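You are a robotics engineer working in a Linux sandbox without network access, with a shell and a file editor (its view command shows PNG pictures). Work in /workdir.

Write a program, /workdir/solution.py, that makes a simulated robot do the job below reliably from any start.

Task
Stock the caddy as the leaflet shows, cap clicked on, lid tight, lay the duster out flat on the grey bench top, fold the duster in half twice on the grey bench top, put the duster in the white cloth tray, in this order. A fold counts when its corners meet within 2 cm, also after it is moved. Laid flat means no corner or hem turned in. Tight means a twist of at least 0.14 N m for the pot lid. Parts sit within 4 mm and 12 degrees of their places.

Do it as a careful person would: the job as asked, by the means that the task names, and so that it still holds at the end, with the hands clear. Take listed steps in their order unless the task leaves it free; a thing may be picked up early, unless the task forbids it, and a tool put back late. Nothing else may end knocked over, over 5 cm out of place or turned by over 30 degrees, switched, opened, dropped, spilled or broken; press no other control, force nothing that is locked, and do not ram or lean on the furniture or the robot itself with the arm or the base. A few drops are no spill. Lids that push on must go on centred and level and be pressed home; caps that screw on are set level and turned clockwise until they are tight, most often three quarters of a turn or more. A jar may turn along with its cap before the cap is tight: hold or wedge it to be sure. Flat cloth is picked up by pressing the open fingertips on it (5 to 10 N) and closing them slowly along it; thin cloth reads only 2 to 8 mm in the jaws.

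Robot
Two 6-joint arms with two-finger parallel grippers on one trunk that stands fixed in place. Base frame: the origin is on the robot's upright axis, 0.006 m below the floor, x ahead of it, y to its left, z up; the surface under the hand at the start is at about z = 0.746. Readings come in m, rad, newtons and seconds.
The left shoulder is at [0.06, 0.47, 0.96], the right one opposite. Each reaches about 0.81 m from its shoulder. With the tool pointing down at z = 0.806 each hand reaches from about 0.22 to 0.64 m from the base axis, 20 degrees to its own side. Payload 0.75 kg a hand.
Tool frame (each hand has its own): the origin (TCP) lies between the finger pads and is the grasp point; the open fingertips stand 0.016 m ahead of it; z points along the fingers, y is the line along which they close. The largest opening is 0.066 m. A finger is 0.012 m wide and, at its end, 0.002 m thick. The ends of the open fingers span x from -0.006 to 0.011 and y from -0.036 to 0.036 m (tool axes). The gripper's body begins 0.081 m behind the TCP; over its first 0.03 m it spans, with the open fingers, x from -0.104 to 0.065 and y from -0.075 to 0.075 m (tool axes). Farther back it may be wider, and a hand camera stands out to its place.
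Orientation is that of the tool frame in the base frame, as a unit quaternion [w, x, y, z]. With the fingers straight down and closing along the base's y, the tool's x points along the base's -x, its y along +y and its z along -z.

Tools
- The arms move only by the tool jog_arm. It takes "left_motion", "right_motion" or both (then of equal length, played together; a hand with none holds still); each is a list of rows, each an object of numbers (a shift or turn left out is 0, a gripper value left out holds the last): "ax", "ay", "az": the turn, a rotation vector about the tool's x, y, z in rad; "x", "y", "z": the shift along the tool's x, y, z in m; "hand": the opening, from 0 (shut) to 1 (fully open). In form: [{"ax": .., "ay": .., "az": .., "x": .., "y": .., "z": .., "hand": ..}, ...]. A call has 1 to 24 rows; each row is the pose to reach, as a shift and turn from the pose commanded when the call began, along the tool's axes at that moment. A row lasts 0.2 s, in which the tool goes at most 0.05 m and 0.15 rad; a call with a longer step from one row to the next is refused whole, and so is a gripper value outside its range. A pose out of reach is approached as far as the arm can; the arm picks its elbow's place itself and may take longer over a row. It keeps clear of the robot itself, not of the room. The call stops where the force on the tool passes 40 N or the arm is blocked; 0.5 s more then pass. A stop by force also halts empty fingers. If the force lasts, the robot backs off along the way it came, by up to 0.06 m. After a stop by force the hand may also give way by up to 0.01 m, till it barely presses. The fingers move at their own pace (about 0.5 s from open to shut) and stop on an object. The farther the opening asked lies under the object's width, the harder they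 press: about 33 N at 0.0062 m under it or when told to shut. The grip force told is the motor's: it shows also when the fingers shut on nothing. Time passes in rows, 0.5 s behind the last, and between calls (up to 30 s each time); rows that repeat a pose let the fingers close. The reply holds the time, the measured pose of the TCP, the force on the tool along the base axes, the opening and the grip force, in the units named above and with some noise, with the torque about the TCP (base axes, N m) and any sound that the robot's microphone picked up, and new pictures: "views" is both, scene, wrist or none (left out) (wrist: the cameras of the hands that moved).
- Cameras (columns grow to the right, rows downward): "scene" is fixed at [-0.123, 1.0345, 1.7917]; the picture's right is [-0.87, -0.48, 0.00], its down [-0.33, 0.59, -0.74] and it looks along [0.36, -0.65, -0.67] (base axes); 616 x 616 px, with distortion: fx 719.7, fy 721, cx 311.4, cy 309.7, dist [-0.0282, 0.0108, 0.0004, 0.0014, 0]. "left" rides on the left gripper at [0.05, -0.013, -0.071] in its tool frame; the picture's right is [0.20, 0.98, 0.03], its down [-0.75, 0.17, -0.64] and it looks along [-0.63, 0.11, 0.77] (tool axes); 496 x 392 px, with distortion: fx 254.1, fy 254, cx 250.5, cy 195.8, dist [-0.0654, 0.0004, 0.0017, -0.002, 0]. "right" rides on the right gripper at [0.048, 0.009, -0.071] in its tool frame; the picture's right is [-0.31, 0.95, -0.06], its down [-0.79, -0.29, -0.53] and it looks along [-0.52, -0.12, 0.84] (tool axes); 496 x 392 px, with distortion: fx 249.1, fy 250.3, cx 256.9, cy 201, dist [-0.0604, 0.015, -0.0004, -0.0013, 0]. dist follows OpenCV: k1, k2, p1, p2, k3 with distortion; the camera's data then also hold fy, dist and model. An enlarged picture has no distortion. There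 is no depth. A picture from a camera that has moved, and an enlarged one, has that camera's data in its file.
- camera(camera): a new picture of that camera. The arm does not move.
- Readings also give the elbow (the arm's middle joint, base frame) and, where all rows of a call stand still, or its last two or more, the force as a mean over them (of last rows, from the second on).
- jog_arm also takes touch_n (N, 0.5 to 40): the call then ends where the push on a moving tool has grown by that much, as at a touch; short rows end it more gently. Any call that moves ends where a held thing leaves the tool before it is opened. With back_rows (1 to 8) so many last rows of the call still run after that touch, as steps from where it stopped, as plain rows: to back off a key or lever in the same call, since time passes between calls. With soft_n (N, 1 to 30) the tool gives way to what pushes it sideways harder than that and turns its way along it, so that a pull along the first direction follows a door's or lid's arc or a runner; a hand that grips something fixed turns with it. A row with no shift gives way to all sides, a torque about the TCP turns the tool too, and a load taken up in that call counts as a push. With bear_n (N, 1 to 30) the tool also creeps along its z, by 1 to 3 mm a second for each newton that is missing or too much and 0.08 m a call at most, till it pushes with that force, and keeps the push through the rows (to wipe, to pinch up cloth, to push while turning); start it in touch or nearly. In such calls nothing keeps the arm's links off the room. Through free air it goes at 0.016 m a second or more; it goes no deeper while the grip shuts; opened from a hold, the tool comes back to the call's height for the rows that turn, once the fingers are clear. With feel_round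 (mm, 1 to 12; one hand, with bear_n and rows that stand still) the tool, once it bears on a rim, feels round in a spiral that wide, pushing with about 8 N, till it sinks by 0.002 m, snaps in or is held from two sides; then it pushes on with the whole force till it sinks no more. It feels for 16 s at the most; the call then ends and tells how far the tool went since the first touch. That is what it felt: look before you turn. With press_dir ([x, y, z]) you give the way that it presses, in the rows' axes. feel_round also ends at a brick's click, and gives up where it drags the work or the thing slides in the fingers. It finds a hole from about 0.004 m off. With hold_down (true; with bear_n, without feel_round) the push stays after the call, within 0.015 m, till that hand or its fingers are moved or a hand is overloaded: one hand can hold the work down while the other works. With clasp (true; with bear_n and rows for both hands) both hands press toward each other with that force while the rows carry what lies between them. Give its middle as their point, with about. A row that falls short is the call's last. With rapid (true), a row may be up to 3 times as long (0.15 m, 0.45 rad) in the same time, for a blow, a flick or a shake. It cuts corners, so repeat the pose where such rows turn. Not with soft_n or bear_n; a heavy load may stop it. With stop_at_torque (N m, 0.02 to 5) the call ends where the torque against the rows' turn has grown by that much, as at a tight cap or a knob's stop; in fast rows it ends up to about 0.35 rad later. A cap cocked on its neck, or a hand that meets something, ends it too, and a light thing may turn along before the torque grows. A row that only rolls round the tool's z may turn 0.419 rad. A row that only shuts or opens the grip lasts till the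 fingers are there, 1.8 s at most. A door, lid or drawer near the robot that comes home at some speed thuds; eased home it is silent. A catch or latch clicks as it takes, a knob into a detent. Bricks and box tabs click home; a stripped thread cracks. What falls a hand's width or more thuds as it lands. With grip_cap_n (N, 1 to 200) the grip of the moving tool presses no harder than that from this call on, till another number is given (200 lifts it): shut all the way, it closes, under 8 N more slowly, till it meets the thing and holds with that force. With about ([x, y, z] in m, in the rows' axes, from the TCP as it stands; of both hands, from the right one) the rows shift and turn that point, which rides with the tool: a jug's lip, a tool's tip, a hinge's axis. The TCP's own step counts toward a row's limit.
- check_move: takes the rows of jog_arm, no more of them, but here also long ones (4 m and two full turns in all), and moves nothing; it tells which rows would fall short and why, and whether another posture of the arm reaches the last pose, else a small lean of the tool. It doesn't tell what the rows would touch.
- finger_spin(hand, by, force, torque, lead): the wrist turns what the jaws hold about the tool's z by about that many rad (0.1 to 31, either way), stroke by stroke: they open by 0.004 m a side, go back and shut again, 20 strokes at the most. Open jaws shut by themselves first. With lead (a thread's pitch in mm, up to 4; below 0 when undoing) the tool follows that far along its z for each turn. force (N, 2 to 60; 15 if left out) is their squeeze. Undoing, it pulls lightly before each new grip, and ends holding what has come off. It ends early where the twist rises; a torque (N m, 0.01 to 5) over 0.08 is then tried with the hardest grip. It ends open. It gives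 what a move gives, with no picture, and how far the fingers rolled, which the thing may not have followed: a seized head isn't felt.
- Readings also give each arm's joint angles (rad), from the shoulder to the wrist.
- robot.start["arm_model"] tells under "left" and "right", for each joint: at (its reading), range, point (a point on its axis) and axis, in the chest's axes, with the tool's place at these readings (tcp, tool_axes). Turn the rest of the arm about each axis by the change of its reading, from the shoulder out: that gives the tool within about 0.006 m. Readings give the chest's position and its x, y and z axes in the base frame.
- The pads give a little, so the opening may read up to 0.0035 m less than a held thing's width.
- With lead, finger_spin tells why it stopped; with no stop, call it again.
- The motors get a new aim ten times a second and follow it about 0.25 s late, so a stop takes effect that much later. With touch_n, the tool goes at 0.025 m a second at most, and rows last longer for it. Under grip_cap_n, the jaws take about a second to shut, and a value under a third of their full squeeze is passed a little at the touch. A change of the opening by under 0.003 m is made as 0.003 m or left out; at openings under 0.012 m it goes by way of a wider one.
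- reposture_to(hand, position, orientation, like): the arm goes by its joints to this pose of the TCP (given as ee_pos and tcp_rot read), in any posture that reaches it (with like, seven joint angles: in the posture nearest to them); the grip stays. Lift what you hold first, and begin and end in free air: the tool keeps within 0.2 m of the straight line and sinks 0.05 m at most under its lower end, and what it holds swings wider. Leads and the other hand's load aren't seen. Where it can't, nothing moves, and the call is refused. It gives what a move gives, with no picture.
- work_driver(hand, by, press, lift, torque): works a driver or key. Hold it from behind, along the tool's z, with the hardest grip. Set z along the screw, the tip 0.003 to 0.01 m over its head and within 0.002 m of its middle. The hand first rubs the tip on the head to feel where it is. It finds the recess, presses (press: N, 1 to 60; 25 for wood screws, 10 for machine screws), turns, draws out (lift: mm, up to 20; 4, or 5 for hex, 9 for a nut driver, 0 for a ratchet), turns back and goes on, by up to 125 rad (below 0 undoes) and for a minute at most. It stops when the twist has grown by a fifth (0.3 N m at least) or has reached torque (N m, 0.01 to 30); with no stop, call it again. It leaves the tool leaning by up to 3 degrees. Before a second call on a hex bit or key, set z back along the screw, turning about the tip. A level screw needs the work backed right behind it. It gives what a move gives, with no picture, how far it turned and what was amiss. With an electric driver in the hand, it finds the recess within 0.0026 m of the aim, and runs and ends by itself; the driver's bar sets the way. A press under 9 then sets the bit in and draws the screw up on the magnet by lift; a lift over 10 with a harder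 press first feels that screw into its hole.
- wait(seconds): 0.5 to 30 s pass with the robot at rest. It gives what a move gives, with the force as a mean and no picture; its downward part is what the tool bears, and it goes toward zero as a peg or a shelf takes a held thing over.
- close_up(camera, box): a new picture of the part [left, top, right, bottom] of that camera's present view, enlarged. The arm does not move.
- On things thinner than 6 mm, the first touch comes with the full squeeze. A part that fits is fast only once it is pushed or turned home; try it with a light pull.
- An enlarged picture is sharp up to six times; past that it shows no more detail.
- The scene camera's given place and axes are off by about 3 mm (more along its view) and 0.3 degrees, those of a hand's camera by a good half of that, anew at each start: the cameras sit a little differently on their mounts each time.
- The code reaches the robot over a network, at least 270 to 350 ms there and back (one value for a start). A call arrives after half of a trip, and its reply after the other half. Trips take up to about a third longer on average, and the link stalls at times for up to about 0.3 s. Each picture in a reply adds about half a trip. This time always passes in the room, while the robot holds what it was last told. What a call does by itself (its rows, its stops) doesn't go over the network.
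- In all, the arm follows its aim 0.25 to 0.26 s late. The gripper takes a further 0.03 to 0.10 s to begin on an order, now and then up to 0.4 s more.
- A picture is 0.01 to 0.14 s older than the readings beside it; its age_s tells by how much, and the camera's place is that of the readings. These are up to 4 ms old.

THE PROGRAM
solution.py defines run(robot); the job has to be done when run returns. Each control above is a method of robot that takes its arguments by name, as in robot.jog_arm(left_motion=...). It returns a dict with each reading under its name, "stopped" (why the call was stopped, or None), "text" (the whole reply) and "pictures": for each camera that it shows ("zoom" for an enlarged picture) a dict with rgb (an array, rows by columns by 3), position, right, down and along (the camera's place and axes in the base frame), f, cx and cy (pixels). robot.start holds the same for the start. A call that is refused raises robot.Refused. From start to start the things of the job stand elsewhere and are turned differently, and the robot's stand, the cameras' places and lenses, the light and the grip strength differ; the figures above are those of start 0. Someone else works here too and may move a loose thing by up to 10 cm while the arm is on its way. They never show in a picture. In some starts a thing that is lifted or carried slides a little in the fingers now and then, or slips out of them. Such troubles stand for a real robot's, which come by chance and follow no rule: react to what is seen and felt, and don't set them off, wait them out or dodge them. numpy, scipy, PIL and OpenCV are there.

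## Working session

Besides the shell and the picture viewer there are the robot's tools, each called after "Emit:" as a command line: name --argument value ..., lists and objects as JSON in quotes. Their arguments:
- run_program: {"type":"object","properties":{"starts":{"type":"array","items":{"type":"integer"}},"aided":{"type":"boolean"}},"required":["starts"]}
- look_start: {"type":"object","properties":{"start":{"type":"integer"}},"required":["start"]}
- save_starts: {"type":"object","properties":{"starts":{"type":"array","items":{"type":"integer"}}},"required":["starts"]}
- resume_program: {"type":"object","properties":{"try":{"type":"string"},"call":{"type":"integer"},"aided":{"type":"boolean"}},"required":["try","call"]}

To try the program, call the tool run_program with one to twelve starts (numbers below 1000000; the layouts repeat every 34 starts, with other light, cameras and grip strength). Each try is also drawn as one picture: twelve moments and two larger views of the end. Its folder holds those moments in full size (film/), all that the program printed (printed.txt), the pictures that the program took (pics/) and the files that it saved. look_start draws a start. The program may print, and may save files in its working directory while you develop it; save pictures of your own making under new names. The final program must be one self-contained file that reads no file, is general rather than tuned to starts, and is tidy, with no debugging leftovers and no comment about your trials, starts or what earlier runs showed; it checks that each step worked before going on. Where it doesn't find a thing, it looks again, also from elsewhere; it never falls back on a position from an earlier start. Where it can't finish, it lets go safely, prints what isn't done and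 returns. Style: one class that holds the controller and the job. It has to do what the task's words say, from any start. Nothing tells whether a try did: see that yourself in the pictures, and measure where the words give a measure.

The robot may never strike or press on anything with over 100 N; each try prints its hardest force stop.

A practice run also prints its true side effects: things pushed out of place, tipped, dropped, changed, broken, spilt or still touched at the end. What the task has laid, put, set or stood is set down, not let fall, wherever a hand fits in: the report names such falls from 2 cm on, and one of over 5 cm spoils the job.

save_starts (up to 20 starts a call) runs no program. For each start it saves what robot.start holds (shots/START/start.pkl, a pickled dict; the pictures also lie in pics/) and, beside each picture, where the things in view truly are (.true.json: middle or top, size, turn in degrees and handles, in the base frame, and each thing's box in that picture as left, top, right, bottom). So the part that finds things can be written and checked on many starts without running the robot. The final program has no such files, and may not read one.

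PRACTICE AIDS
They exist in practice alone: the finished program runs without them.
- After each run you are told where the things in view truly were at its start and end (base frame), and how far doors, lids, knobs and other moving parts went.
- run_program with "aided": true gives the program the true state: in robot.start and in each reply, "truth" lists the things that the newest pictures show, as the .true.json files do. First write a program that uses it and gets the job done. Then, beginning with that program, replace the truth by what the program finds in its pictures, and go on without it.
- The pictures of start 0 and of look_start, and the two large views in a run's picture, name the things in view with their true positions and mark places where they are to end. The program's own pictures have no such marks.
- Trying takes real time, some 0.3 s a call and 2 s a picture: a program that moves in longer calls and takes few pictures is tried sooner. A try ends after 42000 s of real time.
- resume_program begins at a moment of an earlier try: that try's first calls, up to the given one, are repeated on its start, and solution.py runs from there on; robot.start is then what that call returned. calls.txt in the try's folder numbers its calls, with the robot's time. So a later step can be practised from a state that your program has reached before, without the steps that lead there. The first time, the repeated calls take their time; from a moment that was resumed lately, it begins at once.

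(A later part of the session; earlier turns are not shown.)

```bash
cd /workdir && export PYTHONPATH=$PYTHONPATH:.; cat dev/util.py; ls runs/128_start121/state*; sed -n 1,140p src/10_head.py
```

```text
import sys,glob,json,pickle;sys.path[:0]=['/workdir/dev','/workdir/tmp']
from lib import *
from mont import mont
def views(run):
    """call number -> (view loader, log entry)"""
    run=sorted(glob.glob(f'/workdir/runs/{run}*'),key=len)[0];log=pickle.load(open(run+'/log.pkl','rb'))
    fs=sorted(glob.glob(run+'/pics/*.png'),key=lambda f:int(f.split('/')[-1].split('_')[0]));ls=[l for l in log if l['control'] in('camera','close_up')]
    fs=fs[len(fs)-len(ls):]
    return {l['n']:(f,l) for f,l in zip(fs,ls)}
def load(e):
    f,l=e;p=json.load(open(f[:-3]+'json'));p['rgb']=cv2.imread(f)[...,::-1];return make_view(p,l['frame'],l['grey'])
def state(run,name=''):
    run=sorted(glob.glob(f'/workdir/runs/{run}*'),key=len)[0];f=sorted(glob.glob(f'{run}/state_*{name}.pkl'),key=lambda f:int(f.split('state_')[1].split('_')[0]))[-1]
    j=Dev.__new__(Dev);j.__dict__.update(pickle.load(open(f,'rb')));j.note=print;return j
def bgr(im): return (im*150).clip(0,255).astype(np.uint8)[...,::-1].copy()
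def topdown(v,c,half=.25,cell=.001): return bgr(sample(v['image'],project(v,level_grid(np.array(c),half,cell)[::-1,::-1].transpose(1,0,2))))
runs/128_start121/state_106_part.pkl
runs/128_start121/state_60_cal.pkl
runs/128_start121/state_82_part.pkl
"""Stock the mould care caddy, then spread, fold and put away the duster.

All lengths are in metres and all poses are 4 x 4 matrices.  The work frame is
the base frame as the scene camera sees it; both arms are calibrated into it by
looking at the caddy, whose shape is known.
"""
import functools
import itertools

import cv2
import numpy as np
from scipy import ndimage
from scipy.optimize import least_squares

EX, EY, UP = np.eye(3)
HANDS = ("left", "right")
OTHER = {"left": "right", "right": "left"}

# The arms.  The left one counts its three rolling joints the other way round.
SENSE = {"left": -1.0, "right": 1.0}
SHOULDER = {"left": np.array([0.06, 0.47, 0.96]), "right": np.array([0.06, -0.47, 0.96])}
UPPER_ARM, FOREARM, HAND_LENGTH, ELBOW_SET = 0.30586, 0.3, 0.19975, 0.19595
JOINTS = [0, 1, 3, 4, 5, 6]
JOINT_LOW = np.array([-2.2, -1.2, 0.5, -2.85, 0.22, -2.85])
JOINT_HIGH = np.array([2.2, 1.14, 2.72, 2.85, 2.0, 2.85])
SWEEP_RANGE = np.array([[-2.2, -1.2, 0.6, -2.92, 0.15, -2.92], [2.2, 1.18, 2.79, 2.92, 2.03, 2.92]])
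JOINT_SPARE = np.array([0.5, 0.075, 0.15, 0.18, 0.15, 0.18])
FRICTION_LAG = np.array([0.0025, 0.012, 0.0075, 0.005, 0.004, 0.0035])
GRAVITY_LAG = np.array([0.0, 0.01, 0.008, 0.0, 0.003, 0.0])
STIFFNESS = np.array([150.0, 265.0, 227.0, 78.0, 37.0, 10.0])
PLATFORM_EDGE, PLATFORM_TOP = 0.172, 0.885
OPENING = 0.066
TIP = 0.016
TIPS = np.array([0.003, 0.0, TIP])
PADS = np.array([0.003, 0.0, 0.01])

# The things.  Each has its origin in the middle of its foot and z along its axis.
BENCH_HEIGHT = 0.74
BENCH_SIZE = (1.18, 0.68)
TRAY_SIZE, TRAY_FLOOR = (0.24, 0.19, 0.025), 0.004
DUSTER_SIZE = np.array([0.272, 0.354, 0.0])
DUSTER_AREA = DUSTER_SIZE[0] * DUSTER_SIZE[1]
HEM_INSET, END_INSET = 0.03, 0.02
ANY_WAY = np.array([[np.cos(angle), np.sin(angle), 0.0] for angle in np.arange(6) * np.pi / 6])
# The swing that sets the hanging duster down: the hands' lead over the landing place, and their height less the duster's.
SWING = [(-0.086, -0.002), (-0.026, -0.002), (0.034, -0.002), (-0.002, -0.029), (-0.038, -0.057), (-0.064, -0.093),
         (-0.082, -0.115), (-0.094, -0.129)]
WHIP = [(-0.15, 0.0), (-0.075, -0.005), (-0.013, -0.003), (-0.092, -0.034), (-0.087, -0.105), (-0.115, -0.14)]
# The hands' way down to a hem's place: how far back, how high, how much the duster hangs, the twist.
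LAYING = [(0.14, 0.13, 1.0), (0.09, 0.08, 0.85, 0.18), (0.025, 0.055, 0.5, 0.18), (0.002, 0.028, 0.1, 0.25)]
# The stops of a hand that comes from the duster's side: the place of its lower fingertip (from a corner along that side,
# inward and up), its opening, how far it points ahead and down, and how far it has turned over.
ENTRY = np.array([(*spot, 0.05, -0.3, 0.68, 0.0) for spot in [
    (0.12, -0.027, 0.033), (0.12, -0.027, 0.012), (0.105, -0.027, 0.005), (0.105, -0.016, 0.004), (0.105, -0.006, 0.004),
    (0.105, 0.013, 0.004), (0.08, 0.023, 0.004), (END_INSET, 0.019, 0.003)]])
LEAVING = np.array([(0.0, 0.0, 0.0, 0.0), (0.0, 0.0, 0.0, 0.014), (0.0, 0.0, 0.0, 0.024), (0.0, -0.02, 0.01, 0.024),
                    (0.0, -0.04, 0.06, 0.024)]) @ np.eye(4, 7)
# For each fold: how far the hands point ahead, how far they draw the duster in as they lift it, and where they lay its
# end from the other one, to allow for the way that the layers creep when they are carried.
FOLDS = [(0.05, 0.05, np.array([-0.005, -0.002, 0.0])), (-0.15, 0.075, np.array([0.003, 0.0, 0.0]))]
# The duster's rim with no, one and two folds: its least and most length and width, and its deepest dent.
FOLDED = [((0.346, 0.2675), (0.374, 0.292), 0.0112), ((0.338, 0.118), (0.37, 0.147), 0.018), ((0.16, 0.122), (0.19, 0.156), 0.018)]
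REST_SIZE = (0.08, 0.13, 0.012)
REST_PLATE, REST_RAIL, RAIL_AT = (0.08, 0.13, 0.004), (0.008, 0.13, 0.012), 0.028
LEAFLET_WIDTH = 0.42
LEAFLET_RISE = np.array([0.0, 0.146, 0.267])
CADDY_SIZE = (0.19, 0.096, 0.03)
BOXES = {"caddy": CADDY_SIZE, "tray": TRAY_SIZE, "rest": REST_SIZE, "duster": (0.19, 0.19, 0.055)}
HOLES = {"pot": (0.058, 0.018, 0.023), "oil": (-0.005, 0.018, 0.01485),
         "can": (-0.064, 0.018, 0.01835), "stone": (0.058, -0.031, 0.00935),
         "rod": (-0.005, -0.031, 0.00785), "brush": (-0.064, -0.031, 0.00835)}
RADIUS = {"can": 0.0175, "oil": 0.014, "pot": 0.022, "cap": 0.0175, "lid": 0.0235,
          "brush": 0.007, "rod": 0.006, "stone": 0.006}
HEIGHT = {"can": 0.101, "oil": 0.1, "pot": 0.052, "cap": 0.027, "lid": 0.0125,
          "brush": 0.112, "rod": 0.11, "stone": 0.1}
GRIP_AT = {"can": 0.064, "oil": 0.046, "pot": 0.037, "cap": 0.014, "lid": 0.009,
           "brush": 0.072, "rod": 0.086, "stone": 0.078}
TOW_AT, TOW_LAG = {"can": 0.054, "lid": 0.006}, 0.025
LOW_GRIP_AT = {"brush": 0.038, "rod": 0.048, "stone": 0.042}
# The parts in the leaflet's order: their hole, and the heights of their foot when it
# is home, when it meets the rim and when it is clear of what it goes into or onto.
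SEATS = {"can": ("can", 0.007, 0.03, 0.03), "oil": ("oil", 0.007, 0.03, 0.03),
         "pot": ("pot", 0.007, 0.03, 0.03), "cap": ("can", 0.087, 0.094, 0.108),
         "lid": ("pot", 0.0535, 0.059, 0.059), "brush": ("brush", 0.007, 0.03, 0.03),
         "rod": ("rod", 0.007, 0.03, 0.03), "stone": ("stone", 0.007, 0.03, 0.03)}
STANDING = ("leaflet", "duster", "tray", "rest", "lid", "cap", "can", "oil", "pot")
LEANS = (0.0, 0.2, -0.2, 0.35, -0.4, 0.5, 0.65, 0.8, 0.95)
# Coloured bands: radius, from, to, colour, whether the lower and the upper face have it too.
BANDS = {"can": [(0.0176, 0.025, 0.074, "green", False, False), (0.005, 0.101, 0.101, "any", False, True)],
         "oil": [(0.014, 0.001, 0.058, "orange", True, True)],
         "pot": [(0.017, 0.052, 0.052, "yellow", False, True)],
         "cap": [(0.0175, 0.0, 0.0265, "green", True, True)],
         "lid": [(0.0235, 0.0, 0.012, "red", True, True)]}
# The bars: number of sides, length of the sided part, its colour.
BARS = {"brush": (8, 0.08, "red"), "rod": (6, 0.11, "brass"), "stone": (4, 0.1, "slate")}
NOZZLE = [(0.0078, 0.069, 0.078, "black", True, True), (0.0017, 0.088, 0.1, "black", False, True)]
POT_WALL = [(0.0216, 0.001, 0.036, "any", True, False)]
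BRISTLES = [(0.0062, 0.086, 0.112, "brass", False, True)]
# Colours after white balance: hue and its tolerance in degrees, least saturation.
HUES = {"blue": (216, 26, 0.28), "green": (136, 32, 0.2), "red": (1, 22, 0.33),
        "orange": (28, 19, 0.38), "yellow": (42, 21, 0.21), "wood": (34, 24, 0.2), "brass": (42, 21, 0.56),
        "cloth": (38, 30, 0.3), "maroon": (325, 58, 0.17)}
LOOK_ALIKES = (("can", "cap"), ("oil", "pot", "rest", "rod"), ("pot", "duster"), ("lid", "brush"))


# ---------------------------------------------------------------- geometry

def unit(v):
    v = np.asarray(v, float)
    return v / (np.linalg.norm(v, axis=-1, keepdims=True) + 1e-12)


def length(v):
    return np.linalg.norm(v, axis=-1)


def flat(v):
    return np.asarray(v) * [1.0, 1.0, 0.0]


def bearing(v):
    return np.arctan2(v[1], v[0])


def heading(angle):
    return np.stack([np.cos(angle), np.sin(angle), np.zeros_like(angle, float)], -1)


def wrap(angle):
    return (angle + np.pi) % (2 * np.pi) - np.pi


def ramp(value, start, end):
    return np.clip((value - start) / (end - start), 0.0, 1.0)


def turn(vector):
    return cv2.Rodrigues(np.array(vector, float))[0]
```

```bash
cd /workdir && export PYTHONPATH=$PYTHONPATH:.; cat > tmp/t30.py <<'E'
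from dev.util import *
j=state('128_start121','part');print({k:v[:3,3].round(3).tolist() for k,v in j.place.items()})
name='pot';hand='left'
for lean in LEANS:
    load=(name,grip_of(GRIP_AT[name],lean));goal=j.seat(name);out=[]
    for yaw in np.arange(32)*np.pi/16:
        tool=hinge(about_z(yaw),carry(goal,HEIGHT[name]/2*UP))@goal@inverse(load[1])
        way=[j.posture(hand,shifted(tool,r*UP)) for r in (0,.02,.045,.075)]
        room=min(map(joint_room,way))
        if room>-.1: out.append((round(yaw,1),round(room,2),round(1000*min(j.clearance(hand,p,.052,('caddy','pot','bench','duster'),load) for p in way),1)))
    print(lean,bool(j.best_hold(hand,load)),np.array(out).tolist())
E
python tmp/t30.py; cat src/35_plan.py
```

```text
{'caddy': [0.592, 0.092, 0.728], 'leaflet': [0.704, 0.076, 0.728], 'duster': [0.57, -0.19, 0.728], 'tray': [0.635, -0.545, 0.728], 'rest': [0.408, -0.572, 0.728], 'lid': [0.363, -0.207, 0.728], 'cap': [0.459, 0.022, 0.728], 'pot': [0.351, 0.111, 0.728], 'can': [0.588, 0.159, 0.735], 'oil': [0.607, 0.103, 0.735]}
0.0 True []
0.2 True []
-0.2 True []
0.35 True []
-0.4 True []
0.5 True []
0.65 True [[0.2, -0.05, -6.5], [0.4, 0.01, -0.7], [0.6, 0.03, -9.7], [0.8, 0.01, -10.7], [1.0, -0.04, -8.7]]
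0.8 True [[0.0, -0.06, -9.7], [0.2, 0.04, -11.2], [0.4, 0.08, -4.7], [0.6, 0.07, -11.2], [0.8, 0.09, -9.3], [1.0, 0.04, -9.8], [1.2, -0.05, -1.8]]
0.95 True [[0.0, -0.02, -12.3], [0.2, 0.06, -13.2], [0.4, -0.01, -5.0], [0.8, -0.02, -9.8], [1.0, 0.07, -9.9], [1.2, -0.02, -1.5]]

    # ------------------------------------------------------------ keeping clear

    def clearance(self, hand, q, width=OPENING, skip=(), load=None):
        """How near an arm and its load come to the robot's platform, the bench and the things on it."""
        tool = self.tool(hand, q)
        points = carry(tool, hand_points(width))
        told = np.vstack([points, carry(forward(hand, q), hand_points(width))])
        platform = np.maximum(told[:, 0] - PLATFORM_EDGE, told[:, 2] - PLATFORM_TOP).min()
        load = load or self.held[hand]
        if load:
            points = np.vstack([points, carry(tool @ load[1], body_points(load[0]))])
            skip = (*skip, load[0])
        forearm = self.arm_spine(hand, q)[8:14]
        girth = np.r_[np.zeros(len(points)), np.full(len(forearm), 0.04)]
        points = np.vstack([points, forearm[:, :3]])
        gaps = [distance_to(name, frame, points) for name, frame in self.place.items() if name not in skip]
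        if "bench" not in skip:
            gaps.append(points[:, 2] - self.level)
        return min((np.min(gaps, 0) - girth).min(), platform)

    def arm_gap(self, postures):
        left, right = (self.arm_spine(hand, postures[hand]) for hand in HANDS)
        return (length(left[:, None, :3] - right[:, :3]) - left[:, 3:] - right[:, 3]).min()

    def route(self, hand, goal):
        """A joint path to a posture: straight if that is clear, else by way of raised ones."""
        start = self.q[hand]
        wanted = min(0.04, 0.8 * self.clearance(hand, start), 0.8 * self.clearance(hand, goal))

        def raised(q, height, drawn):
            tool = self.tool(hand, q)
            back = unit(flat(SHOULDER[hand] - tool[:3, 3])) * drawn
            lifted = shifted(tool, max(0.0, self.level + height - tool[2, 3]) * UP + back)
            return np.clip(self.posture(hand, lifted), JOINT_LOW, JOINT_HIGH)

        detours = [[]] + [[raised(start, height, 0.0), raised((start + goal) / 2, height, drawn),
                           raised(goal, height, 0.0)] for drawn in (0.0, 0.12) for height in (0.2, 0.28, 0.36)]
        options = []
        for detour in detours:
            stops = [start, *detour, goal]
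            path = [q for a, b in zip(stops, stops[1:]) if np.abs(a - b).max() > 0.003
                    for q in self.joint_path(hand, a, b)] or [goal]
            options.append((min(self.clearance(hand, q) for q in path), path))
            if options[-1][0] >= wanted:
                break
        return max(options, key=lambda option: option[0])[1]

    def make_room(self, hand, postures, watch=None):
        """Take the other arm away if it is near these postures or hides the points to watch."""
        other = OTHER[hand]
        near = min(self.arm_gap({hand: q, other: self.q[other]}) for q in postures) < 0.04
        if near or (watch is not None and self.hidden(other, self.q[other], watch) > 0):
            spines = np.vstack([self.arm_spine(hand, q)[:, :3] for q in postures])
            self.follow({other: self.route(other, self.resting_posture(other, watch, spines))})

    def travel(self, hand, goal, width=None):
        path = self.route(hand, goal)
        self.make_room(hand, path)
        self.follow({hand: path}, {hand: width})

    def park(self, points):
        """Take both arms out of the scene camera's way to some points."""
        goals = {hand: self.resting_posture(hand, points) for hand in HANDS}
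        if any(np.abs(q - self.q[hand]).max() > 0.05 for hand, q in goals.items()):
            self.go(goals, {hand: OPENING for hand in HANDS if not self.held[hand]})

    def hand_gap(self, postures):
        """How near the hands and forearms come to each other."""
        points = hand_points(0.03)[hand_points(0.03)[:, 2] < -0.05]
        left, right = (np.vstack([carry(self.tool(hand, q), points), self.arm_spine(hand, q)[7:14, :3]])
                       for hand, q in {**self.q, **postures}.items())
        girth = np.r_[np.zeros(len(points)), np.full(7, 0.05)]
        return (length(left[:, None] - right) - girth[:, None] - girth).min()

    def go(self, goals, widths):
        """Take one or both arms to some postures; where they would meet, one waits or both swing outward."""
        routes, options = {hand: np.array([self.q[hand], *self.route(hand, q)]) for hand, q in goals.items()}, []
        wanted = min(0.03, self.hand_gap({}) - 0.002, self.hand_gap(goals) - 0.002)
        for outward, delay in itertools.product((0.0, 0.12, 0.25), (0, 4, -4, 10, -10, 24, -24)):
            paths = {}
            for hand, route in routes.items():
                swung = route - outward * np.outer(np.sin(np.linspace(0, np.pi, len(route))), np.eye(6)[0])
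                clear = outward and min(self.clearance(hand, q, skip=("duster",)) for q in swung) > 0.005
                paths[hand] = [*[route[0]] * int(SENSE[hand] * delay), *(swung if clear else route)[1:]]
            options.append((min(self.hand_gap({hand: path[:row + 1][-1] for hand, path in paths.items()})
                                for row in range(max(map(len, paths.values())))), paths))
            if options[-1][0] >= wanted:
                break
        if outward or delay: self.note('   go', outward, delay, options[0][0], options[-1][0])  #D
        self.follow(max(options, key=lambda option: option[0])[1], widths)

    def within_reach(self, hand, rotation, tips, level_jaws=False):
        """The pose with the fingertips at a place, leaned outward as far as the arm needs it."""
        tool = pose(rotation, tips - rotation @ TIPS)
        axis = np.cross(unit(flat(tips - SHOULDER[hand])), UP)
        if level_jaws:
            axis = rotation[:, 1] * np.sign(rotation[:, 1] @ axis)

        def strained(lean):
            q = self.posture(hand, hinge(turn(axis * lean), tips) @ tool)
            return q[1] > JOINT_HIGH[1] - 0.02 or q[2] < 0.68 or q[4] > 1.85

        lean = 0.0
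        if strained(lean):
            for step in 0.6 * 0.5 ** np.arange(9):
                lean += step * strained(lean + step)
        return hinge(turn(axis * lean), tips) @ tool
```

```bash
cd /workdir && export PYTHONPATH=$PYTHONPATH:.; cat > tmp/t30.py <<'E'
from dev.util import *
j=state('128_start121','part')
name='pot';hand='left'
Y=np.arange(0.1,.75,.05);print(Y)
for at in (.037,.04):
  for lean in np.arange(.5,.9,.05):
    load=(name,grip_of(at,lean));goal=j.seat(name);out=[]
    for yaw in Y:
        tool=hinge(about_z(yaw),carry(goal,HEIGHT[name]/2*UP))@goal@inverse(load[1])
        way=[j.posture(hand,shifted(tool,r*UP)) for r in (0,.02,.045,.075)]
        room=min(map(joint_room,way))
        out.append('%5.2f/%3.0f'%(room,1000*min(j.clearance(hand,p,.052,('caddy','pot','bench','duster'),load) for p in way)))
    print(at,round(lean,2),*out)
E
python tmp/t30.py; python dev/show.py hand_points distance_to grip_of joint_room; ls -d runs/*start{19,53,87}; 
```

```text
[0.1  0.15 0.2  0.25 0.3  0.35 0.4  0.45 0.5  0.55 0.6  0.65 0.7 ]
0.037 0.5 -0.31/ -6 -0.31/ -6 -0.31/ -6 -0.31/ -6 -0.31/ -3 -0.31/  1 -0.31/  1 -0.31/ -1 -0.31/ -3 -0.31/ -6 -0.31/ -6 -0.31/ -4 -0.31/ -7
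0.037 0.55 -0.31/ -1 -0.31/ -2 -0.31/ -3 -0.31/ -3 -0.31/ -2 -0.22/ -2 -0.15/ -2 -0.11/ -3 -0.09/ -6 -0.08/ -8 -0.07/ -6 -0.08/ -5 -0.09/ -8
0.037 0.6 -0.31/  1 -0.22/ -1 -0.10/ -4 -0.08/ -6 -0.06/ -4 -0.04/ -1 -0.03/ -0 -0.02/ -3 -0.02/ -6 -0.01/ -8 -0.01/ -8 -0.01/ -7 -0.02/ -9
0.037 0.65 -0.10/ -0 -0.07/ -3 -0.04/ -7 -0.03/ -8 -0.01/ -6  0.00/ -2  0.01/ -1  0.02/ -4  0.02/ -7  0.03/ -9  0.03/ -9  0.03/ -8  0.02/-11
0.037 0.7 -0.05/ -2 -0.03/ -5 -0.01/ -9  0.01/-10  0.02/ -7  0.04/ -2  0.04/ -3  0.05/ -6  0.06/ -9  0.06/-12  0.06/-11  0.06/ -9  0.05/-12
0.037 0.75 -0.02/ -3  0.00/ -6  0.02/-10  0.04/-11  0.05/ -8  0.06/ -3  0.07/ -4  0.07/ -7  0.08/-11  0.08/-14  0.08/-11  0.08/-10  0.08/-13
0.037 0.8 -0.00/ -3  0.02/ -7  0.04/-11  0.05/-12  0.07/ -8  0.08/ -3  0.09/ -5  0.09/ -8  0.09/-11  0.07/-13  0.07/-10  0.08/-10  0.09/-13
0.037 0.85  0.01/ -4  0.03/ -7  0.05/-12  0.07/-13  0.08/ -8  0.09/ -3  0.07/ -5  0.03/ -8  0.00/-11 -0.02/-12 -0.02/-10 -0.01/-10  0.01/-13
0.04 0.5 -0.31/ -3 -0.31/ -3 -0.31/ -3 -0.31/ -3 -0.31/ -3 -0.31/  1 -0.31/  1 -0.31/ -1 -0.31/ -3 -0.31/ -5 -0.31/ -6 -0.31/ -4 -0.31/ -7
0.04 0.55 -0.31/ -1 -0.31/ -2 -0.31/ -3 -0.31/ -3 -0.31/ -2 -0.25/  1 -0.16/  1 -0.12/ -1 -0.10/ -4 -0.08/ -7 -0.08/ -6 -0.09/ -4 -0.10/ -7
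0.04 0.6 -0.31/  1 -0.25/ -1 -0.11/ -4 -0.07/ -6 -0.05/ -4 -0.04/ -1 -0.03/ -0 -0.02/ -3 -0.01/ -6 -0.01/ -8 -0.01/ -6 -0.01/ -5 -0.01/ -8
0.04 0.65 -0.09/ -0 -0.06/ -3 -0.04/ -7 -0.02/ -8 -0.00/ -6  0.01/ -2  0.02/ -1  0.03/ -3  0.03/ -6  0.03/ -8  0.03/ -8  0.03/ -7  0.03/ -9
0.04 0.7 -0.05/ -2 -0.02/ -5 -0.00/ -9  0.02/-10  0.03/ -7  0.04/ -2  0.05/ -2  0.06/ -5  0.06/ -8  0.06/-11  0.07/ -9  0.06/ -8  0.06/-11
0.04 0.75 -0.02/ -3  0.01/ -6  0.03/-10  0.04/-11  0.05/ -8  0.07/ -3  0.07/ -3  0.08/ -7  0.09/-10  0.09/-13  0.09/-10  0.09/-10  0.08/-13
0.04 0.8  0.01/ -3  0.03/ -7  0.04/-11  0.06/-12  0.07/ -8  0.08/ -3  0.09/ -5  0.10/ -8  0.09/-11  0.08/-13  0.07/-10  0.08/-10  0.10/-13
0.04 0.85  0.02/ -4  0.04/ -7  0.06/-12  0.07/-13  0.09/ -8  0.10/ -3  0.07/ -5  0.04/ -8  0.01/-11 -0.01/-12 -0.02/-10 -0.01/-10  0.01/-13
def hand_points(width):
    """Points on the hand's surface, in tool axes, at this opening."""
    sections = np.array([(-0.06, -0.026, 0.027, 0.007, 0.028), (-0.04, -0.026, 0.027, 0.007, 0.026),
                         (-0.02, -0.017, 0.016, 0.004, 0.019), (-0.003, -0.009, 0.012, 0.0, 0.01),
                         (0.007, -0.005, 0.01, 0.0, 0.005), (TIP, 0.0, 0.007, 0.0, 0.002)])
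    half = []
    for z in np.arange(TIP, -0.06, -0.0065):
        back, front, inner, outer = (np.interp(z, sections[:, 0], column) for column in sections.T[1:])
        half += [(x, width / 2 + outer, z) for x in np.linspace(back, front, int((front - back) / 0.008) + 2)]
        half += [(x, width / 2 + y, z) for x in (back, front) for y in (inner, (inner + outer) / 2)]
    half += itertools.product((-0.022, 0.0, 0.022), (0.0, 0.025, 0.05, 0.076), (-0.073, -0.098))
    half += itertools.product((0.045, 0.064), (0.0, 0.027), (-0.072, -0.09))
    half += [(x, y, z) for y in (0.0, 0.025) for x, z in
             [(-0.04, -0.086), (-0.07, -0.112), (-0.09, -0.103), (-0.106, -0.096), (-0.116, -0.118),
              (-0.075, -0.137), (-0.035, -0.17), (0.03, -0.17)]]
    return np.vstack([half, np.array(half) * [1, -1, 1]])
def distance_to(name, frame, points):
    """How far points are from a thing; below zero inside it."""
    x, y, z = carry(inverse(frame), points).T
    if name in RADIUS:
        radius = RADIUS[name] + 0.001 * (name in BARS)
        if name == "oil":
            radius = np.interp(z, (0.06, 0.072, 0.081, 0.084), (radius, 0.009, 0.009, 0.005))
        gaps = [np.hypot(x, y) - radius, z - HEIGHT[name], -z]
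    elif name == "leaflet":
        slope = unit(LEAFLET_RISE)
        gaps = [np.abs(x) - LEAFLET_WIDTH / 2, z * slope[1] - y * slope[2] - 0.005, z - LEAFLET_RISE[2]]
    else:
        size = BOXES[name]
        gaps = [np.abs(x) - size[0] / 2, np.abs(y) - size[1] / 2, z - size[2]]
        if name == "rest":
            gaps[2] = np.clip(np.abs(np.abs(x) - RAIL_AT) - REST_RAIL[0] / 2, gaps[2], z - REST_PLATE[2])
        elif name == "tray":
            gaps[2] = np.clip(-np.maximum(*gaps[:2]) - 0.004, gaps[2], z - 0.004)
    return np.linalg.norm(np.maximum(gaps, 0), axis=0) + np.minimum(np.max(gaps, 0), 0)
def grip_of(along, lean, ahead=0.0):
    """The pose in the tool's frame of a thing that is held so far from its foot, at this lean."""
    rotation = about_y(lean) @ np.diag([-1.0, 1.0, -1.0])
    return pose(rotation, PADS + ahead * UP - along * rotation[:, 2])
def joint_room(q):
    """How far a posture stays inside the range that the arm works well in."""
    return min((q - JOINT_LOW).min(), (JOINT_HIGH - q).min())
runs/028_start19
runs/094_start53
runs/095_start53ls: cannot access 'runs/*start87': No such file or directory
```

```bash
cd /workdir && export PYTHONPATH=$PYTHONPATH:.; cat dev/ed.py; python dev/show.py move_caddy refind_caddy resting_posture arm_spine; bash tmp/f.sh 128_start119 527 552 260; bash tmp/f.sh 128_start114 717 745 260
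```

```text
def sub(f,a,b,n=1):
    f='/workdir/src/'+f if '/' not in f else f
    s=open(f).read();assert a in s,(f,a);open(f,'w').write(s.replace(a,b,n))
def put(f,name,text):
    """replace the function or method `name` by text"""
    import re
    f='/workdir/src/'+f if '/' not in f else f
    s=open(f).read();m=re.search(r'^( *)(@staticmethod\n *)?def '+name+r'\(',s,re.M);assert m,(f,name)
    e=re.compile(r'\n+(?= {0,%d}\S)'%len(m[1])).search(s,m.end())
    open(f,'w').write(s[:m.start()]+text.strip('\n')+(s[e.start():] if e else '\n'))
    def move_caddy(self, frame):
        self.place["caddy"] = pose(about_z(bearing(frame[:, 0])), flat(frame[:3, 3]) + self.level * UP)
        for name in self.seated:
            self.place[name] = self.seat(name)
    def refind_caddy(self):
        """Look for the caddy again; gives how far it has moved."""
        before = self.caddy_corners()
        for margin in (0.08, 0.02, 0.16):
            self.park(np.vstack([before, self.caddy_corners(margin=margin)]))
            found = self.search_caddy()
            if found:
                self.move_caddy(found[0])
                view = self.look("scene", self.caddy_corners(margin=0.015))
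                self.move_caddy(fit_pose([view], caddy_outline, self.place["caddy"], [0, 0, 0.05, 0.01, 0.01, 0],
                                         (0.008, 0.004, 0.002, 0.001))[0])
                return length(self.caddy_corners() - before).max()
        raise RuntimeError("the caddy was not found")
    def resting_posture(self, hand, points=None, away_from=None):
        """A raised posture near the present one that hides little and leaves room for the other arm."""
        options = []
        for inward, reach in itertools.product(np.arange(-1.75, 0.6, 0.25), (0.22, 0.34, 0.46)):
            way = SENSE[hand] * inward
            q = backward(hand, pose(pointing_down(way), SHOULDER[hand] + reach * heading(way) + 0.11 * UP))
            cost = 0.02 * np.abs(q - self.q[hand])[:3].sum()
            if points is not None:
                cost += self.hidden(hand, q, points)
            if away_from is not None:
                spine = self.arm_spine(hand, q)
                cost += 20 * max(0.0, 0.2 - (length(spine[:, None, :3] - away_from).min(1) - spine[:, 3]).min())
            options.append((cost, q))
        return min(options, key=lambda option: option[0])[1]
    def arm_spine(self, hand, q):
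        """Points along an arm, with the radius that it has there."""
        elbow, tool = arm_frames(hand, q + self.zero[hand])
        wrist, body = carry(tool, [[0, 0, -HAND_LENGTH], [-0.02, 0, -0.1]])
        links = [(SHOULDER[hand] - 0.12 * UP, elbow, 0.06), (elbow, wrist, 0.055), (wrist, body, 0.09),
                 (body, tool[:3, 3], 0.045)]
        return np.vstack([np.c_[np.linspace(a, b, 7), np.full(7, radius)] for a, b, radius in links])
[528 977.4] cloth area 0.503 sides [358. 138. 356. 137.] dent 5 | (0.51, 12) [[254, 70, 8], [602, 56, 4], [598, 58, 4], [249, 74, 4]] ('GAP', [7, 4, 348, 349, 344, 353])
[528 977.4] go 0.0 4 0.0246 0.0384
[530 982.0] aim left [-3.02 0.34] 0.9681
[531 982.0] aim right [ 0.35 -0.12] 1.0
[536 997.1] >> jog_arm stopped in row 24 (left hand): the force on the tool passed its limit at 40 N (the readings are from after the stop) (hand on the other arm); the commanded pose is now the measured one | 
[536 997.1] FAILED fold_duster stopped in row 24 (left hand): the force on the tool passed its limit at 40 N (the readings are from after the stop) (hand on the other arm); the commanded pose is now the measured one
[542 1007.3] >> jog_arm stopped in row 3 (right hand): the arm was blocked (hand on the other arm); the commanded pose is now the measured one | 
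[542 1007.3] FAILED fold_duster stopped in row 3 (right hand): the arm was blocked (hand on the other arm); the commanded pose is now the measured one
[550 1018.6] cloth area 0.493 sides [348. 140. 346. 138.] dent 6 | (0.49, 17) [[263, 59, 8], [603, 55, 3], [599, 57, 3], [260, 65, 4]] ('GAP', [7, 4, 340, 339, 336, 343])
[550 1018.6] go 0.0 4 0.0233 0.0382
[552 1023.3] aim left [-2.19 -0.28] 0.9988

[718 1357.9] cloth area 0.509 sides [357. 139. 357. 138.] dent 5 | (0.51, 14) [[261, 75, 6], [613, 57, 9], [615, 63, 1], [260, 75, 3]] ('GAP', [3, 10, 352, 355, 354, 353])
[718 1357.9] go 0.0 4 0.0289 0.0422
[720 1362.8] aim left [-2.23 3.54] 1.0
[721 1362.8] aim right [0.47 0.59] 1.0
[726 1379.1] >> jog_arm stopped in row 24 (left hand): the force on the tool passed its limit at 40 N (the readings are from after the stop) (hand on the other arm); the commanded pose is now the measured one | 
[726 1379.1] FAILED fold_duster stopped in row 24 (left hand): the force on the tool passed its limit at 40 N (the readings are from after the stop) (hand on the other arm); the commanded pose is now the measured one
[732 1390.7] >> jog_arm stopped in row 3 (right hand): the force on the tool passed its limit at 40 N (the readings are from after the stop); the commanded pose is now the measured one | 
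[732 1390.7] FAILED fold_duster stopped in row 3 (right hand): the force on the tool passed its limit at 40 N (the readings are from after the stop); the commanded pose is now the measured one
[740 1402.5] cloth area 0.497 sides [349. 141. 342. 140.] dent 7 | (0.5, 16) [[275, 64, 4], [611, 54, 9], [613, 59, 1], [274, 64, 3]] ('GAP', [1, 9, 336, 339, 338, 337])
[742 1406.3] aim left [-0.49 2.59] 0.992
[743 1406.3] aim right [-0.5 0.62] 1.0
```

```bash
cd /workdir && export PYTHONPATH=$PYTHONPATH:.; cat > tmp/t31.py <<'E'
from dev.util import *
for run,a,b in (('128_start119',529,550),('128_start114',719,733),('128_start114',741,752),('128_start117',565,576)):
    j=state(run,'site');log=pickle.load(open(f'runs/{run}/log.pkl','rb'));print(run)
    for e in log:
        if a<=e['n']<=b and e['control']=='jog_arm':
            j.q=e['q'];print(e['n'],[len(e['args'].get(h+'_motion',[])) for h in HANDS],e['q']['left'],e['q']['right'],'gap %.3f'%j.hand_gap({}),[(j.tips(h)[:3,3]*1000).round().tolist() for h in HANDS],bool(e['reply']['stopped']))
E
python tmp/t31.py; cat src/30_control.py | sed -n 1,194p
```

```text
128_start119
529 [13, 13] [ 0.52  0.4   2.03  1.36  0.7  -2.13] [ 0.96  0.8   0.91 -0.07  1.55 -0.62] gap 0.046 [[383.0, 130.0, 840.0], [379.0, -41.0, 874.0]] False
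532 [7, 7] [ 0.73  0.65  1.96  1.75  0.56 -2.39] [ 0.99  0.84  1.25 -0.08  1.19 -0.55] gap 0.027 [[345.0, 57.0, 758.0], [346.0, -55.0, 759.0]] False
533 [4, 4] [ 0.73  0.68  1.94  1.78  0.58 -2.44] [ 0.99  0.87  1.24 -0.08  1.17 -0.55] gap 0.023 [[346.0, 53.0, 750.0], [346.0, -53.0, 746.0]] False
534 [8, 8] [ 0.73  0.7   1.91  1.73  0.58 -2.39] [ 0.99  0.88  1.21 -0.08  1.18 -0.57] gap 0.017 [[351.0, 50.0, 750.0], [351.0, -50.0, 746.0]] False
535 [6, 0] [ 0.73  0.56  1.93  1.56  0.57 -2.18] [ 0.99  0.88  1.21 -0.08  1.18 -0.57] gap 0.006 [[351.0, 51.0, 799.0], [351.0, -49.0, 746.0]] False
536 [24, 0] [ 0.56  0.58  1.76  1.32  0.92 -0.67] [ 0.97  0.88  1.21 -0.08  1.2  -0.52] gap 0.065 [[382.0, 70.0, 850.0], [357.0, -60.0, 745.0]] True
538 [1, 0] [ 0.56  0.58  1.76  1.32  0.92 -0.67] [ 0.97  0.89  1.2  -0.08  1.2  -0.53] gap 0.063 [[380.0, 69.0, 849.0], [357.0, -60.0, 746.0]] False
539 [5, 0] [ 0.57  0.44  1.73  1.21  0.97 -0.49] [ 0.97  0.89  1.2  -0.08  1.2  -0.53] gap 0.089 [[380.0, 68.0, 917.0], [357.0, -60.0, 746.0]] False
540 [0, 1] [ 0.57  0.44  1.73  1.21  0.97 -0.49] [ 0.97  0.89  1.2  -0.08  1.2  -0.53] gap 0.089 [[380.0, 68.0, 916.0], [357.0, -60.0, 746.0]] False
541 [0, 11] [ 0.55  0.39  1.7   1.24  0.98 -0.47] [ 0.95  0.76  1.02 -0.08  1.64 -0.51] gap 0.064 [[392.0, 65.0, 956.0], [358.0, -79.0, 872.0]] False
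542 [15, 15] [ 0.56  0.36  1.68  1.2   1.01 -0.48] [ 0.91  0.76  0.98 -0.04  1.66 -0.64] gap 0.065 [[388.0, 66.0, 973.0], [371.0, -79.0, 883.0]] True
544 [1, 0] [ 0.55  0.36  1.68  1.21  1.01 -0.48] [ 0.92  0.76  0.98 -0.04  1.66 -0.65] gap 0.064 [[390.0, 67.0, 972.0], [368.0, -76.0, 883.0]] False
545 [0, 1] [ 0.55  0.36  1.68  1.21  1.01 -0.48] [ 0.92  0.76  0.98 -0.04  1.66 -0.65] gap 0.064 [[390.0, 67.0, 972.0], [368.0, -76.0, 883.0]] False
546 [11, 0] [ 0.49 -0.07  1.61  0.01  1.59  0.01] [ 0.92  0.76  0.98 -0.04  1.65 -0.65] gap 0.230 [[359.0, 322.0, 1059.0], [367.0, -76.0, 883.0]] False
547 [0, 4] [ 0.49 -0.07  1.61  0.01  1.59  0.01] [ 0.93  0.74  0.9  -0.04  1.74 -0.67] gap 0.208 [[359.0, 322.0, 1059.0], [367.0, -72.0, 913.0]] False
548 [10, 10] [ 0.86  0.05  1.54  0.04  1.52 -0.7 ] [ 0.62  0.48  0.91  0.01  1.77 -1.  ] gap 0.166 [[309.0, 191.0, 1039.0], [454.0, -183.0, 1037.0]] False
128_start114
719 [13, 13] [ 0.49  0.45  1.98  1.35  0.73 -2.12] [ 0.96  0.83  0.86 -0.07  1.54 -0.57] gap 0.047 [[396.0, 131.0, 824.0], [384.0, -40.0, 862.0]] False
722 [7, 7] [ 0.7   0.69  1.92  1.7   0.59 -2.36] [ 0.99  0.88  1.19 -0.07  1.18 -0.5 ] gap 0.028 [[357.0, 59.0, 744.0], [352.0, -53.0, 744.0]] False
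723 [4, 4] [ 0.7   0.72  1.91  1.76  0.61 -2.43] [ 0.99  0.91  1.17 -0.07  1.16 -0.5 ] gap 0.025 [[358.0, 57.0, 735.0], [353.0, -51.0, 733.0]] False
724 [8, 8] [ 0.7   0.73  1.89  1.74  0.6  -2.4 ] [ 0.99  0.93  1.14 -0.07  1.18 -0.52] gap 0.020 [[363.0, 54.0, 735.0], [359.0, -51.0, 731.0]] False
725 [6, 0] [ 0.7   0.59  1.92  1.58  0.59 -2.22] [ 0.99  0.93  1.14 -0.07  1.19 -0.52] gap 0.007 [[363.0, 56.0, 782.0], [359.0, -51.0, 731.0]] False
726 [24, 0] [ 0.54  0.63  1.72  1.3   0.95 -0.67] [ 0.97  0.93  1.14 -0.08  1.21 -0.48] gap 0.064 [[392.0, 74.0, 830.0], [363.0, -60.0, 732.0]] True
728 [1, 0] [ 0.54  0.62  1.72  1.3   0.95 -0.67] [ 0.97  0.93  1.14 -0.08  1.21 -0.48] gap 0.064 [[392.0, 74.0, 831.0], [363.0, -60.0, 732.0]] False
729 [6, 0] [ 0.54  0.48  1.7   1.2   1.   -0.48] [ 0.97  0.93  1.14 -0.08  1.21 -0.48] gap 0.088 [[393.0, 73.0, 902.0], [363.0, -60.0, 732.0]] False
730 [0, 1] [ 0.54  0.48  1.7   1.2   1.   -0.48] [ 0.97  0.93  1.14 -0.08  1.21 -0.48] gap 0.088 [[393.0, 73.0, 902.0], [363.0, -60.0, 732.0]] False
731 [0, 11] [ 0.51  0.43  1.68  1.23  1.02 -0.47] [ 0.95  0.81  0.94 -0.08  1.66 -0.46] gap 0.066 [[407.0, 73.0, 937.0], [365.0, -80.0, 863.0]] False
732 [15, 15] [ 0.53  0.4   1.66  1.15  1.05 -0.48] [ 0.93  0.8   0.94 -0.04  1.66 -0.58] gap 0.070 [[396.0, 76.0, 945.0], [369.0, -81.0, 863.0]] True
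128_start114
741 [8, 8] [ 0.65  0.45  1.74  0.74  0.68 -1.38] [ 0.69  0.42  1.7   0.46  0.78 -1.16] gap 0.115 [[403.0, 95.0, 841.0], [397.0, -106.0, 851.0]] False
744 [7, 7] [ 0.79  0.68  1.72  0.95  0.46 -1.53] [ 0.81  0.64  1.73  0.6   0.51 -1.23] gap 0.024 [[373.0, 44.0, 746.0], [364.0, -63.0, 748.0]] False
745 [4, 4] [ 0.79  0.7   1.73  0.99  0.45 -1.57] [ 0.81  0.67  1.73  0.62  0.48 -1.26] gap 0.026 [[370.0, 46.0, 734.0], [364.0, -63.0, 734.0]] False
746 [8, 8] [ 0.78  0.72  1.69  0.95  0.47 -1.54] [ 0.81  0.69  1.7   0.61  0.51 -1.25] gap 0.023 [[377.0, 44.0, 733.0], [369.0, -62.0, 733.0]] False
747 [6, 0] [ 0.78  0.61  1.71  0.81  0.54 -1.38] [ 0.81  0.69  1.7   0.61  0.51 -1.25] gap 0.036 [[374.0, 47.0, 780.0], [369.0, -62.0, 733.0]] False
748 [13, 0] [ 0.67  0.39  1.61  0.78  0.95 -0.62] [ 0.81  0.69  1.7   0.61  0.51 -1.25] gap 0.126 [[375.0, 66.0, 916.0], [369.0, -62.0, 733.0]] False
749 [12, 0] [ 0.56  0.72  1.69  1.26  0.9  -0.6 ] [ 0.81  0.69  1.7   0.61  0.51 -1.25] gap 0.097 [[387.0, 71.0, 784.0], [369.0, -62.0, 733.0]] False
750 [4, 0] [ 0.56  0.78  1.67  1.28  0.89 -0.65] [ 0.81  0.69  1.7   0.61  0.51 -1.25] gap 0.098 [[390.0, 72.0, 762.0], [369.0, -62.0, 733.0]] False
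752 [13, 0] [ 0.64  0.43  1.57  0.79  0.97 -0.64] [ 0.81  0.69  1.7   0.61  0.51 -1.25] gap 0.124 [[391.0, 67.0, 911.0], [369.0, -62.0, 733.0]] False
128_start117
565 [8, 8] [ 0.59  0.57  1.48  0.57  0.91 -1.41] [ 0.67  0.5   1.53  0.39  0.85 -1.05] gap 0.118 [[451.0, 110.0, 858.0], [433.0, -94.0, 866.0]] False
568 [7, 7] [ 0.72  0.76  1.5   0.72  0.67 -1.5 ] [ 0.77  0.71  1.56  0.48  0.59 -1.08] gap 0.023 [[414.0, 56.0, 759.0], [403.0, -52.0, 760.0]] False
569 [4, 4] [ 0.72  0.79  1.5   0.75  0.65 -1.53] [ 0.78  0.74  1.56  0.49  0.55 -1.09] gap 0.023 [[415.0, 54.0, 748.0], [404.0, -51.0, 747.0]] False
570 [8, 8] [ 0.72  0.81  1.47  0.74  0.67 -1.51] [ 0.77  0.76  1.53  0.49  0.58 -1.11] gap 0.020 [[421.0, 52.0, 748.0], [410.0, -49.0, 746.0]] False
571 [6, 0] [ 0.72  0.71  1.47  0.65  0.74 -1.41] [ 0.77  0.76  1.53  0.49  0.58 -1.11] gap 0.034 [[419.0, 53.0, 794.0], [410.0, -49.0, 746.0]] False
572 [24, 0] [ 0.52  0.85  1.37  1.01  1.09 -0.46] [ 0.77  0.76  1.53  0.49  0.58 -1.11] gap 0.095 [[435.0, 81.0, 797.0], [410.0, -49.0, 746.0]] False
573 [4, 0] [ 0.52  0.9   1.36  1.03  1.08 -0.51] [ 0.77  0.76  1.53  0.49  0.58 -1.11] gap 0.095 [[435.0, 80.0, 775.0], [410.0, -49.0, 746.0]] False
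575 [4, 0] [ 0.53  0.89  1.42  1.05  1.05 -0.55] [ 0.77  0.76  1.53  0.49  0.58 -1.11] gap 0.093 [[420.0, 82.0, 764.0], [410.0, -49.0, 746.0]] False
576 [3, 0] [ 0.55  0.9   1.39  1.05  1.04 -0.52] [ 0.77  0.76  1.53  0.49  0.58 -1.11] gap 0.081 [[422.0, 70.0, 767.0], [410.0, -49.0, 746.0]] False

class Job:
    """The controller of both arms and the job that they do."""

    def __init__(self, robot):
        self.robot = robot
        self.now = dict(robot.start)
        pictures = robot.start["pictures"]
        self.wide = dict(pictures)
        self.grey = {kind: np.full(3, 155.0) for kind in itertools.product(pictures, (False, True))}
        self.scene_frame = camera_pose(pictures["scene"])
        self.q = {hand: self.read_joints(hand) for hand in HANDS}
        self.aim = {hand: self.q[hand] - GRAVITY_LAG for hand in HANDS}
        self.going = {hand: np.zeros(6) for hand in HANDS}
        self.sag = {hand: GRAVITY_LAG for hand in HANDS}
        self.stand = {hand: np.eye(4) for hand in HANDS}
        self.zero = {hand: np.zeros(6) for hand in HANDS}
        self.mount = {hand: inverse(self.tool(hand)) @ camera_pose(pictures[hand]) for hand in HANDS}
        self.told_mount = dict(self.mount)
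        self.level = BENCH_HEIGHT
        self.bench = None
        self.place = {}
        self.seated = []
        self.held = {hand: None for hand in HANDS}
        self.lost = {}
        self.mishaps = 0
        self.clicked = False
        self.lid_turn = 0.0
        self.stocker = "left"
        self.caddy_home = None
        self.site = None
        self.hem = None
        self.folds = 0
        self.hangs = 0
        self.pulls = 0
        self.ply = 0.0019
        self.random = np.random.default_rng(0)

    # ------------------------------------------------------------ readings

    def call(self, control, **arguments):
        reply = getattr(self.robot, control)(**arguments)
        self.now.update(reply)
        self.clicked |= any("heard" in line and ("snap" in line or "click" in line) for line in reply["text"].splitlines())
        for hand in HANDS:
            if hand + "_ee_pos" in reply:
                self.q[hand] = self.read_joints(hand)
        return reply

    def read_joints(self, hand):
        """The joint readings, sharpened by the tool's position, which is told more finely."""
        q = np.array(self.now[hand + "_joint angles"])[JOINTS]
        rates = joint_rates(hand, q)[3:]
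        miss = np.array(self.now[hand + "_ee_pos"]) - forward(hand, q)[:3, 3]
        return q + rates.T @ np.linalg.solve(rates @ rates.T + 0.1 * np.eye(3), miss)

    @staticmethod
    def sharpen(hand, q, tool):
        """The joint readings near q that give this reading of the tool's pose."""
        weights = np.repeat([0.3, 1.0], 3)
        here = inverse(forward(hand, q))
        rates = np.array([six_of(here @ forward(hand, q + 1e-5 * step)) for step in np.eye(6)]) * weights / 1e-5
        return q + np.linalg.solve(rates @ rates.T + 1e-4 * np.eye(6), rates @ (six_of(here @ tool) * weights))

    def tool(self, hand, q=None):
        """Where the tool truly is, now or at these joint readings."""
        return self.stand[hand] @ forward(hand, (self.q[hand] if q is None else q) + self.zero[hand])

    def posture(self, hand, tool):
        """The joint readings at which the tool truly has this pose."""
        return backward(hand, inverse(self.stand[hand]) @ tool) - self.zero[hand]

    def width(self, hand):
        return self.now[hand + "_grip_width"]

    def force(self, hand):
        return np.array(self.now[hand + "_wrist_force"])

    # ------------------------------------------------------------ motion

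    def lead(self, hand, path):
        """Aims that run ahead of a joint path by what gravity and friction will hold each joint back."""
        anchor, aims = self.q[hand], []
        for q in path:
            moved = ((q - anchor) * self.going[hand] > 0) | (np.abs(q - anchor) > 0.35 * FRICTION_LAG)
            self.going[hand] = np.where(moved, np.sign(q - anchor), self.going[hand])
            anchor = np.where(moved, q, anchor)
            aims.append(q - self.sag[hand] + self.going[hand] * FRICTION_LAG)
        return np.array(aims)

    def strain(self, hand, q, force):
        """How far the aims must lie beyond a posture for the fingers to push straight down."""
        return -force * joint_rates(hand, q + self.zero[hand], PADS)[5] / STIFFNESS

    def play(self, aims, widths=None, **options):
        """Send joint aims for one or both arms as rows; gives the last reply."""
        aims = {hand: np.clip(path, JOINT_LOW - JOINT_SPARE, JOINT_HIGH + JOINT_SPARE) for hand, path in aims.items()}
        count = max(len(path) for path in aims.values())
        frames = {hand: [forward(hand, q) for q in [self.aim[hand], *path] + [path[-1]] * (count - len(path))]
                  for hand, path in aims.items()}
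        rows = {hand: [] for hand in aims}
        for i in range(count):
            steps = [six_of(inverse(path[i]) @ path[i + 1]) for path in frames.values()]
            longest = max(max(length(step[:3]) / 0.148, length(step[3:]) / 0.049) for step in steps)
            pieces = int(longest / (3 if options.get("rapid") else 1)) + 1
            for hand, path in frames.items():
                opening = (widths or {}).get(hand)
                opening = opening if opening is None else np.broadcast_to(opening, count)[i]
                rows[hand] += [(between(path[i], path[i + 1], (k + 1) / pieces), opening) for k in range(pieces)]
        origin = {hand: path[0] for hand, path in frames.items()}
        total = len(next(iter(rows.values())))
        for chunk in np.array_split(np.arange(total), -(-total // 24)):
            motions = {}
            for hand in aims:
                motions[hand + "_motion"] = [self.row(inverse(origin[hand]) @ rows[hand][i][0], rows[hand][i][1])
                                             for i in chunk]
                origin[hand] = rows[hand][chunk[-1]][0]
            reply = self.call("jog_arm", **motions, **options)
            reply["whole"] = not reply["stopped"] and "out of reach" not in reply["text"]
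            if not reply["whole"]:
                break
        for hand, path in aims.items():
            self.aim[hand] = np.array(path[-1])
            if not reply["whole"]:
                self.aim[hand], self.sag[hand], self.going[hand] = self.q[hand], GRAVITY_LAG, np.zeros(6)
        return reply

    @staticmethod
    def row(step, opening=None):
        row = dict(zip(("ax", "ay", "az", "x", "y", "z"), map(float, six_of(step))))
        if opening is not None:
            row["hand"] = float(np.clip(opening / OPENING, 0, 1))
        return row

    def follow(self, paths, widths=None, touching=False, **options):
        """Move one or both arms along joint paths; in free air, learn how far they sag."""
        if any(q[1] > JOINT_HIGH[1] + 0.1 or q[2] < JOINT_LOW[2] - 0.2 for path in paths.values() for q in path):
            raise RuntimeError("a way leads out of reach")
        reply = self.play({hand: self.lead(hand, path) for hand, path in paths.items()}, widths, **options)
        if reply["stopped"] or "meet the other arm" in reply["text"]:
            raise RuntimeError(reply["stopped"] or "the arms are in each other's way")
        if reply["whole"] and not touching:
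            for hand in paths:
                sag = self.q[hand] - self.aim[hand] + self.going[hand] * FRICTION_LAG
                self.sag[hand] = sag - 0.5 * np.clip(sag - self.sag[hand], -0.005, 0.005)
                if (np.abs(sag - GRAVITY_LAG) > 0.025 + 2 * GRAVITY_LAG).any():
                    self.note('RESYNC', hand, sag * 1000)  #D
                    self.aim[hand], self.sag[hand] = self.aim[hand] + sag - GRAVITY_LAG, GRAVITY_LAG

    @staticmethod
    def eased(rows):
        """The parts of a way that its rows reach, with a soft start and end."""
        steps = np.r_[0.5, np.ones(max(0, int(np.ceil(rows - 1.25)))), 0.55, 0.2]
        return np.cumsum(steps) / steps.sum()

    def joint_path(self, hand, start, end, step=0.045):
        frames = [forward(hand, q) for q in np.linspace(start, end, 7)]
        moves = np.array([six_of(inverse(a) @ b) for a, b in zip(frames, frames[1:])])
        rows = max(6 * length(moves[:, :3]).max() / 0.14, 6 * length(moves[:, 3:]).max() / step,
                   np.abs(end - start).max() / 0.25)
        return [start + part * (end - start) for part in self.eased(rows)]

    def straight_path(self, hand, start, end, step=0.02):
        move = six_of(inverse(start) @ end)
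        rows = max(length(move[:3]) / 0.12, length(move[3:]) / step)
        return [self.posture(hand, between(start, end, part)) for part in self.eased(rows)]

    def slide(self, hand, goal, step=0.02, width=None, touching=False):
        self.follow({hand: self.straight_path(hand, self.tool(hand), goal, step)}, {hand: width}, touching)

    def approach(self, hand, goal, gaps, way=-UP):
        """Near a pose by stages, so that the arm learns its lag without turning back."""
        for gap in gaps:
            self.slide(hand, shifted(goal, -gap * way), 0.012)
            miss = goal[:3, 3] - gap * way - self.tool(hand)[:3, 3]
            if length(miss) > 0.018 or (miss @ way > 0.005 and -self.force(hand) @ way > 8):
                raise RuntimeError("something is in the hand's way")

    def set_jaws(self, hand, width):
        return self.play({hand: [self.aim[hand]]}, {hand: width})

    def stir(self, hand, radius):
        """Swing the fingertips once round by the wrist alone."""
        tool = forward(hand, self.aim[hand])
        wrist = carry(tool, -HAND_LENGTH * UP)
        swings = radius / (HAND_LENGTH + 0.03) * heading(np.arange(10) * 0.7 + 900 * radius)
        self.play({hand: [backward(hand, hinge(turn(way), wrist) @ tool) for way in swings] + [self.aim[hand]]})

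    def push(self, hand, force):
        """Push straight down for a moment."""
        aim, strain = self.aim[hand], self.strain(hand, self.q[hand], force)
        parts = np.r_[np.linspace(0, 1, int(force / 3) + 2)[1:], 1, 1, 0.5, 0]
        self.play({hand: aim + np.outer(parts, strain)})
```

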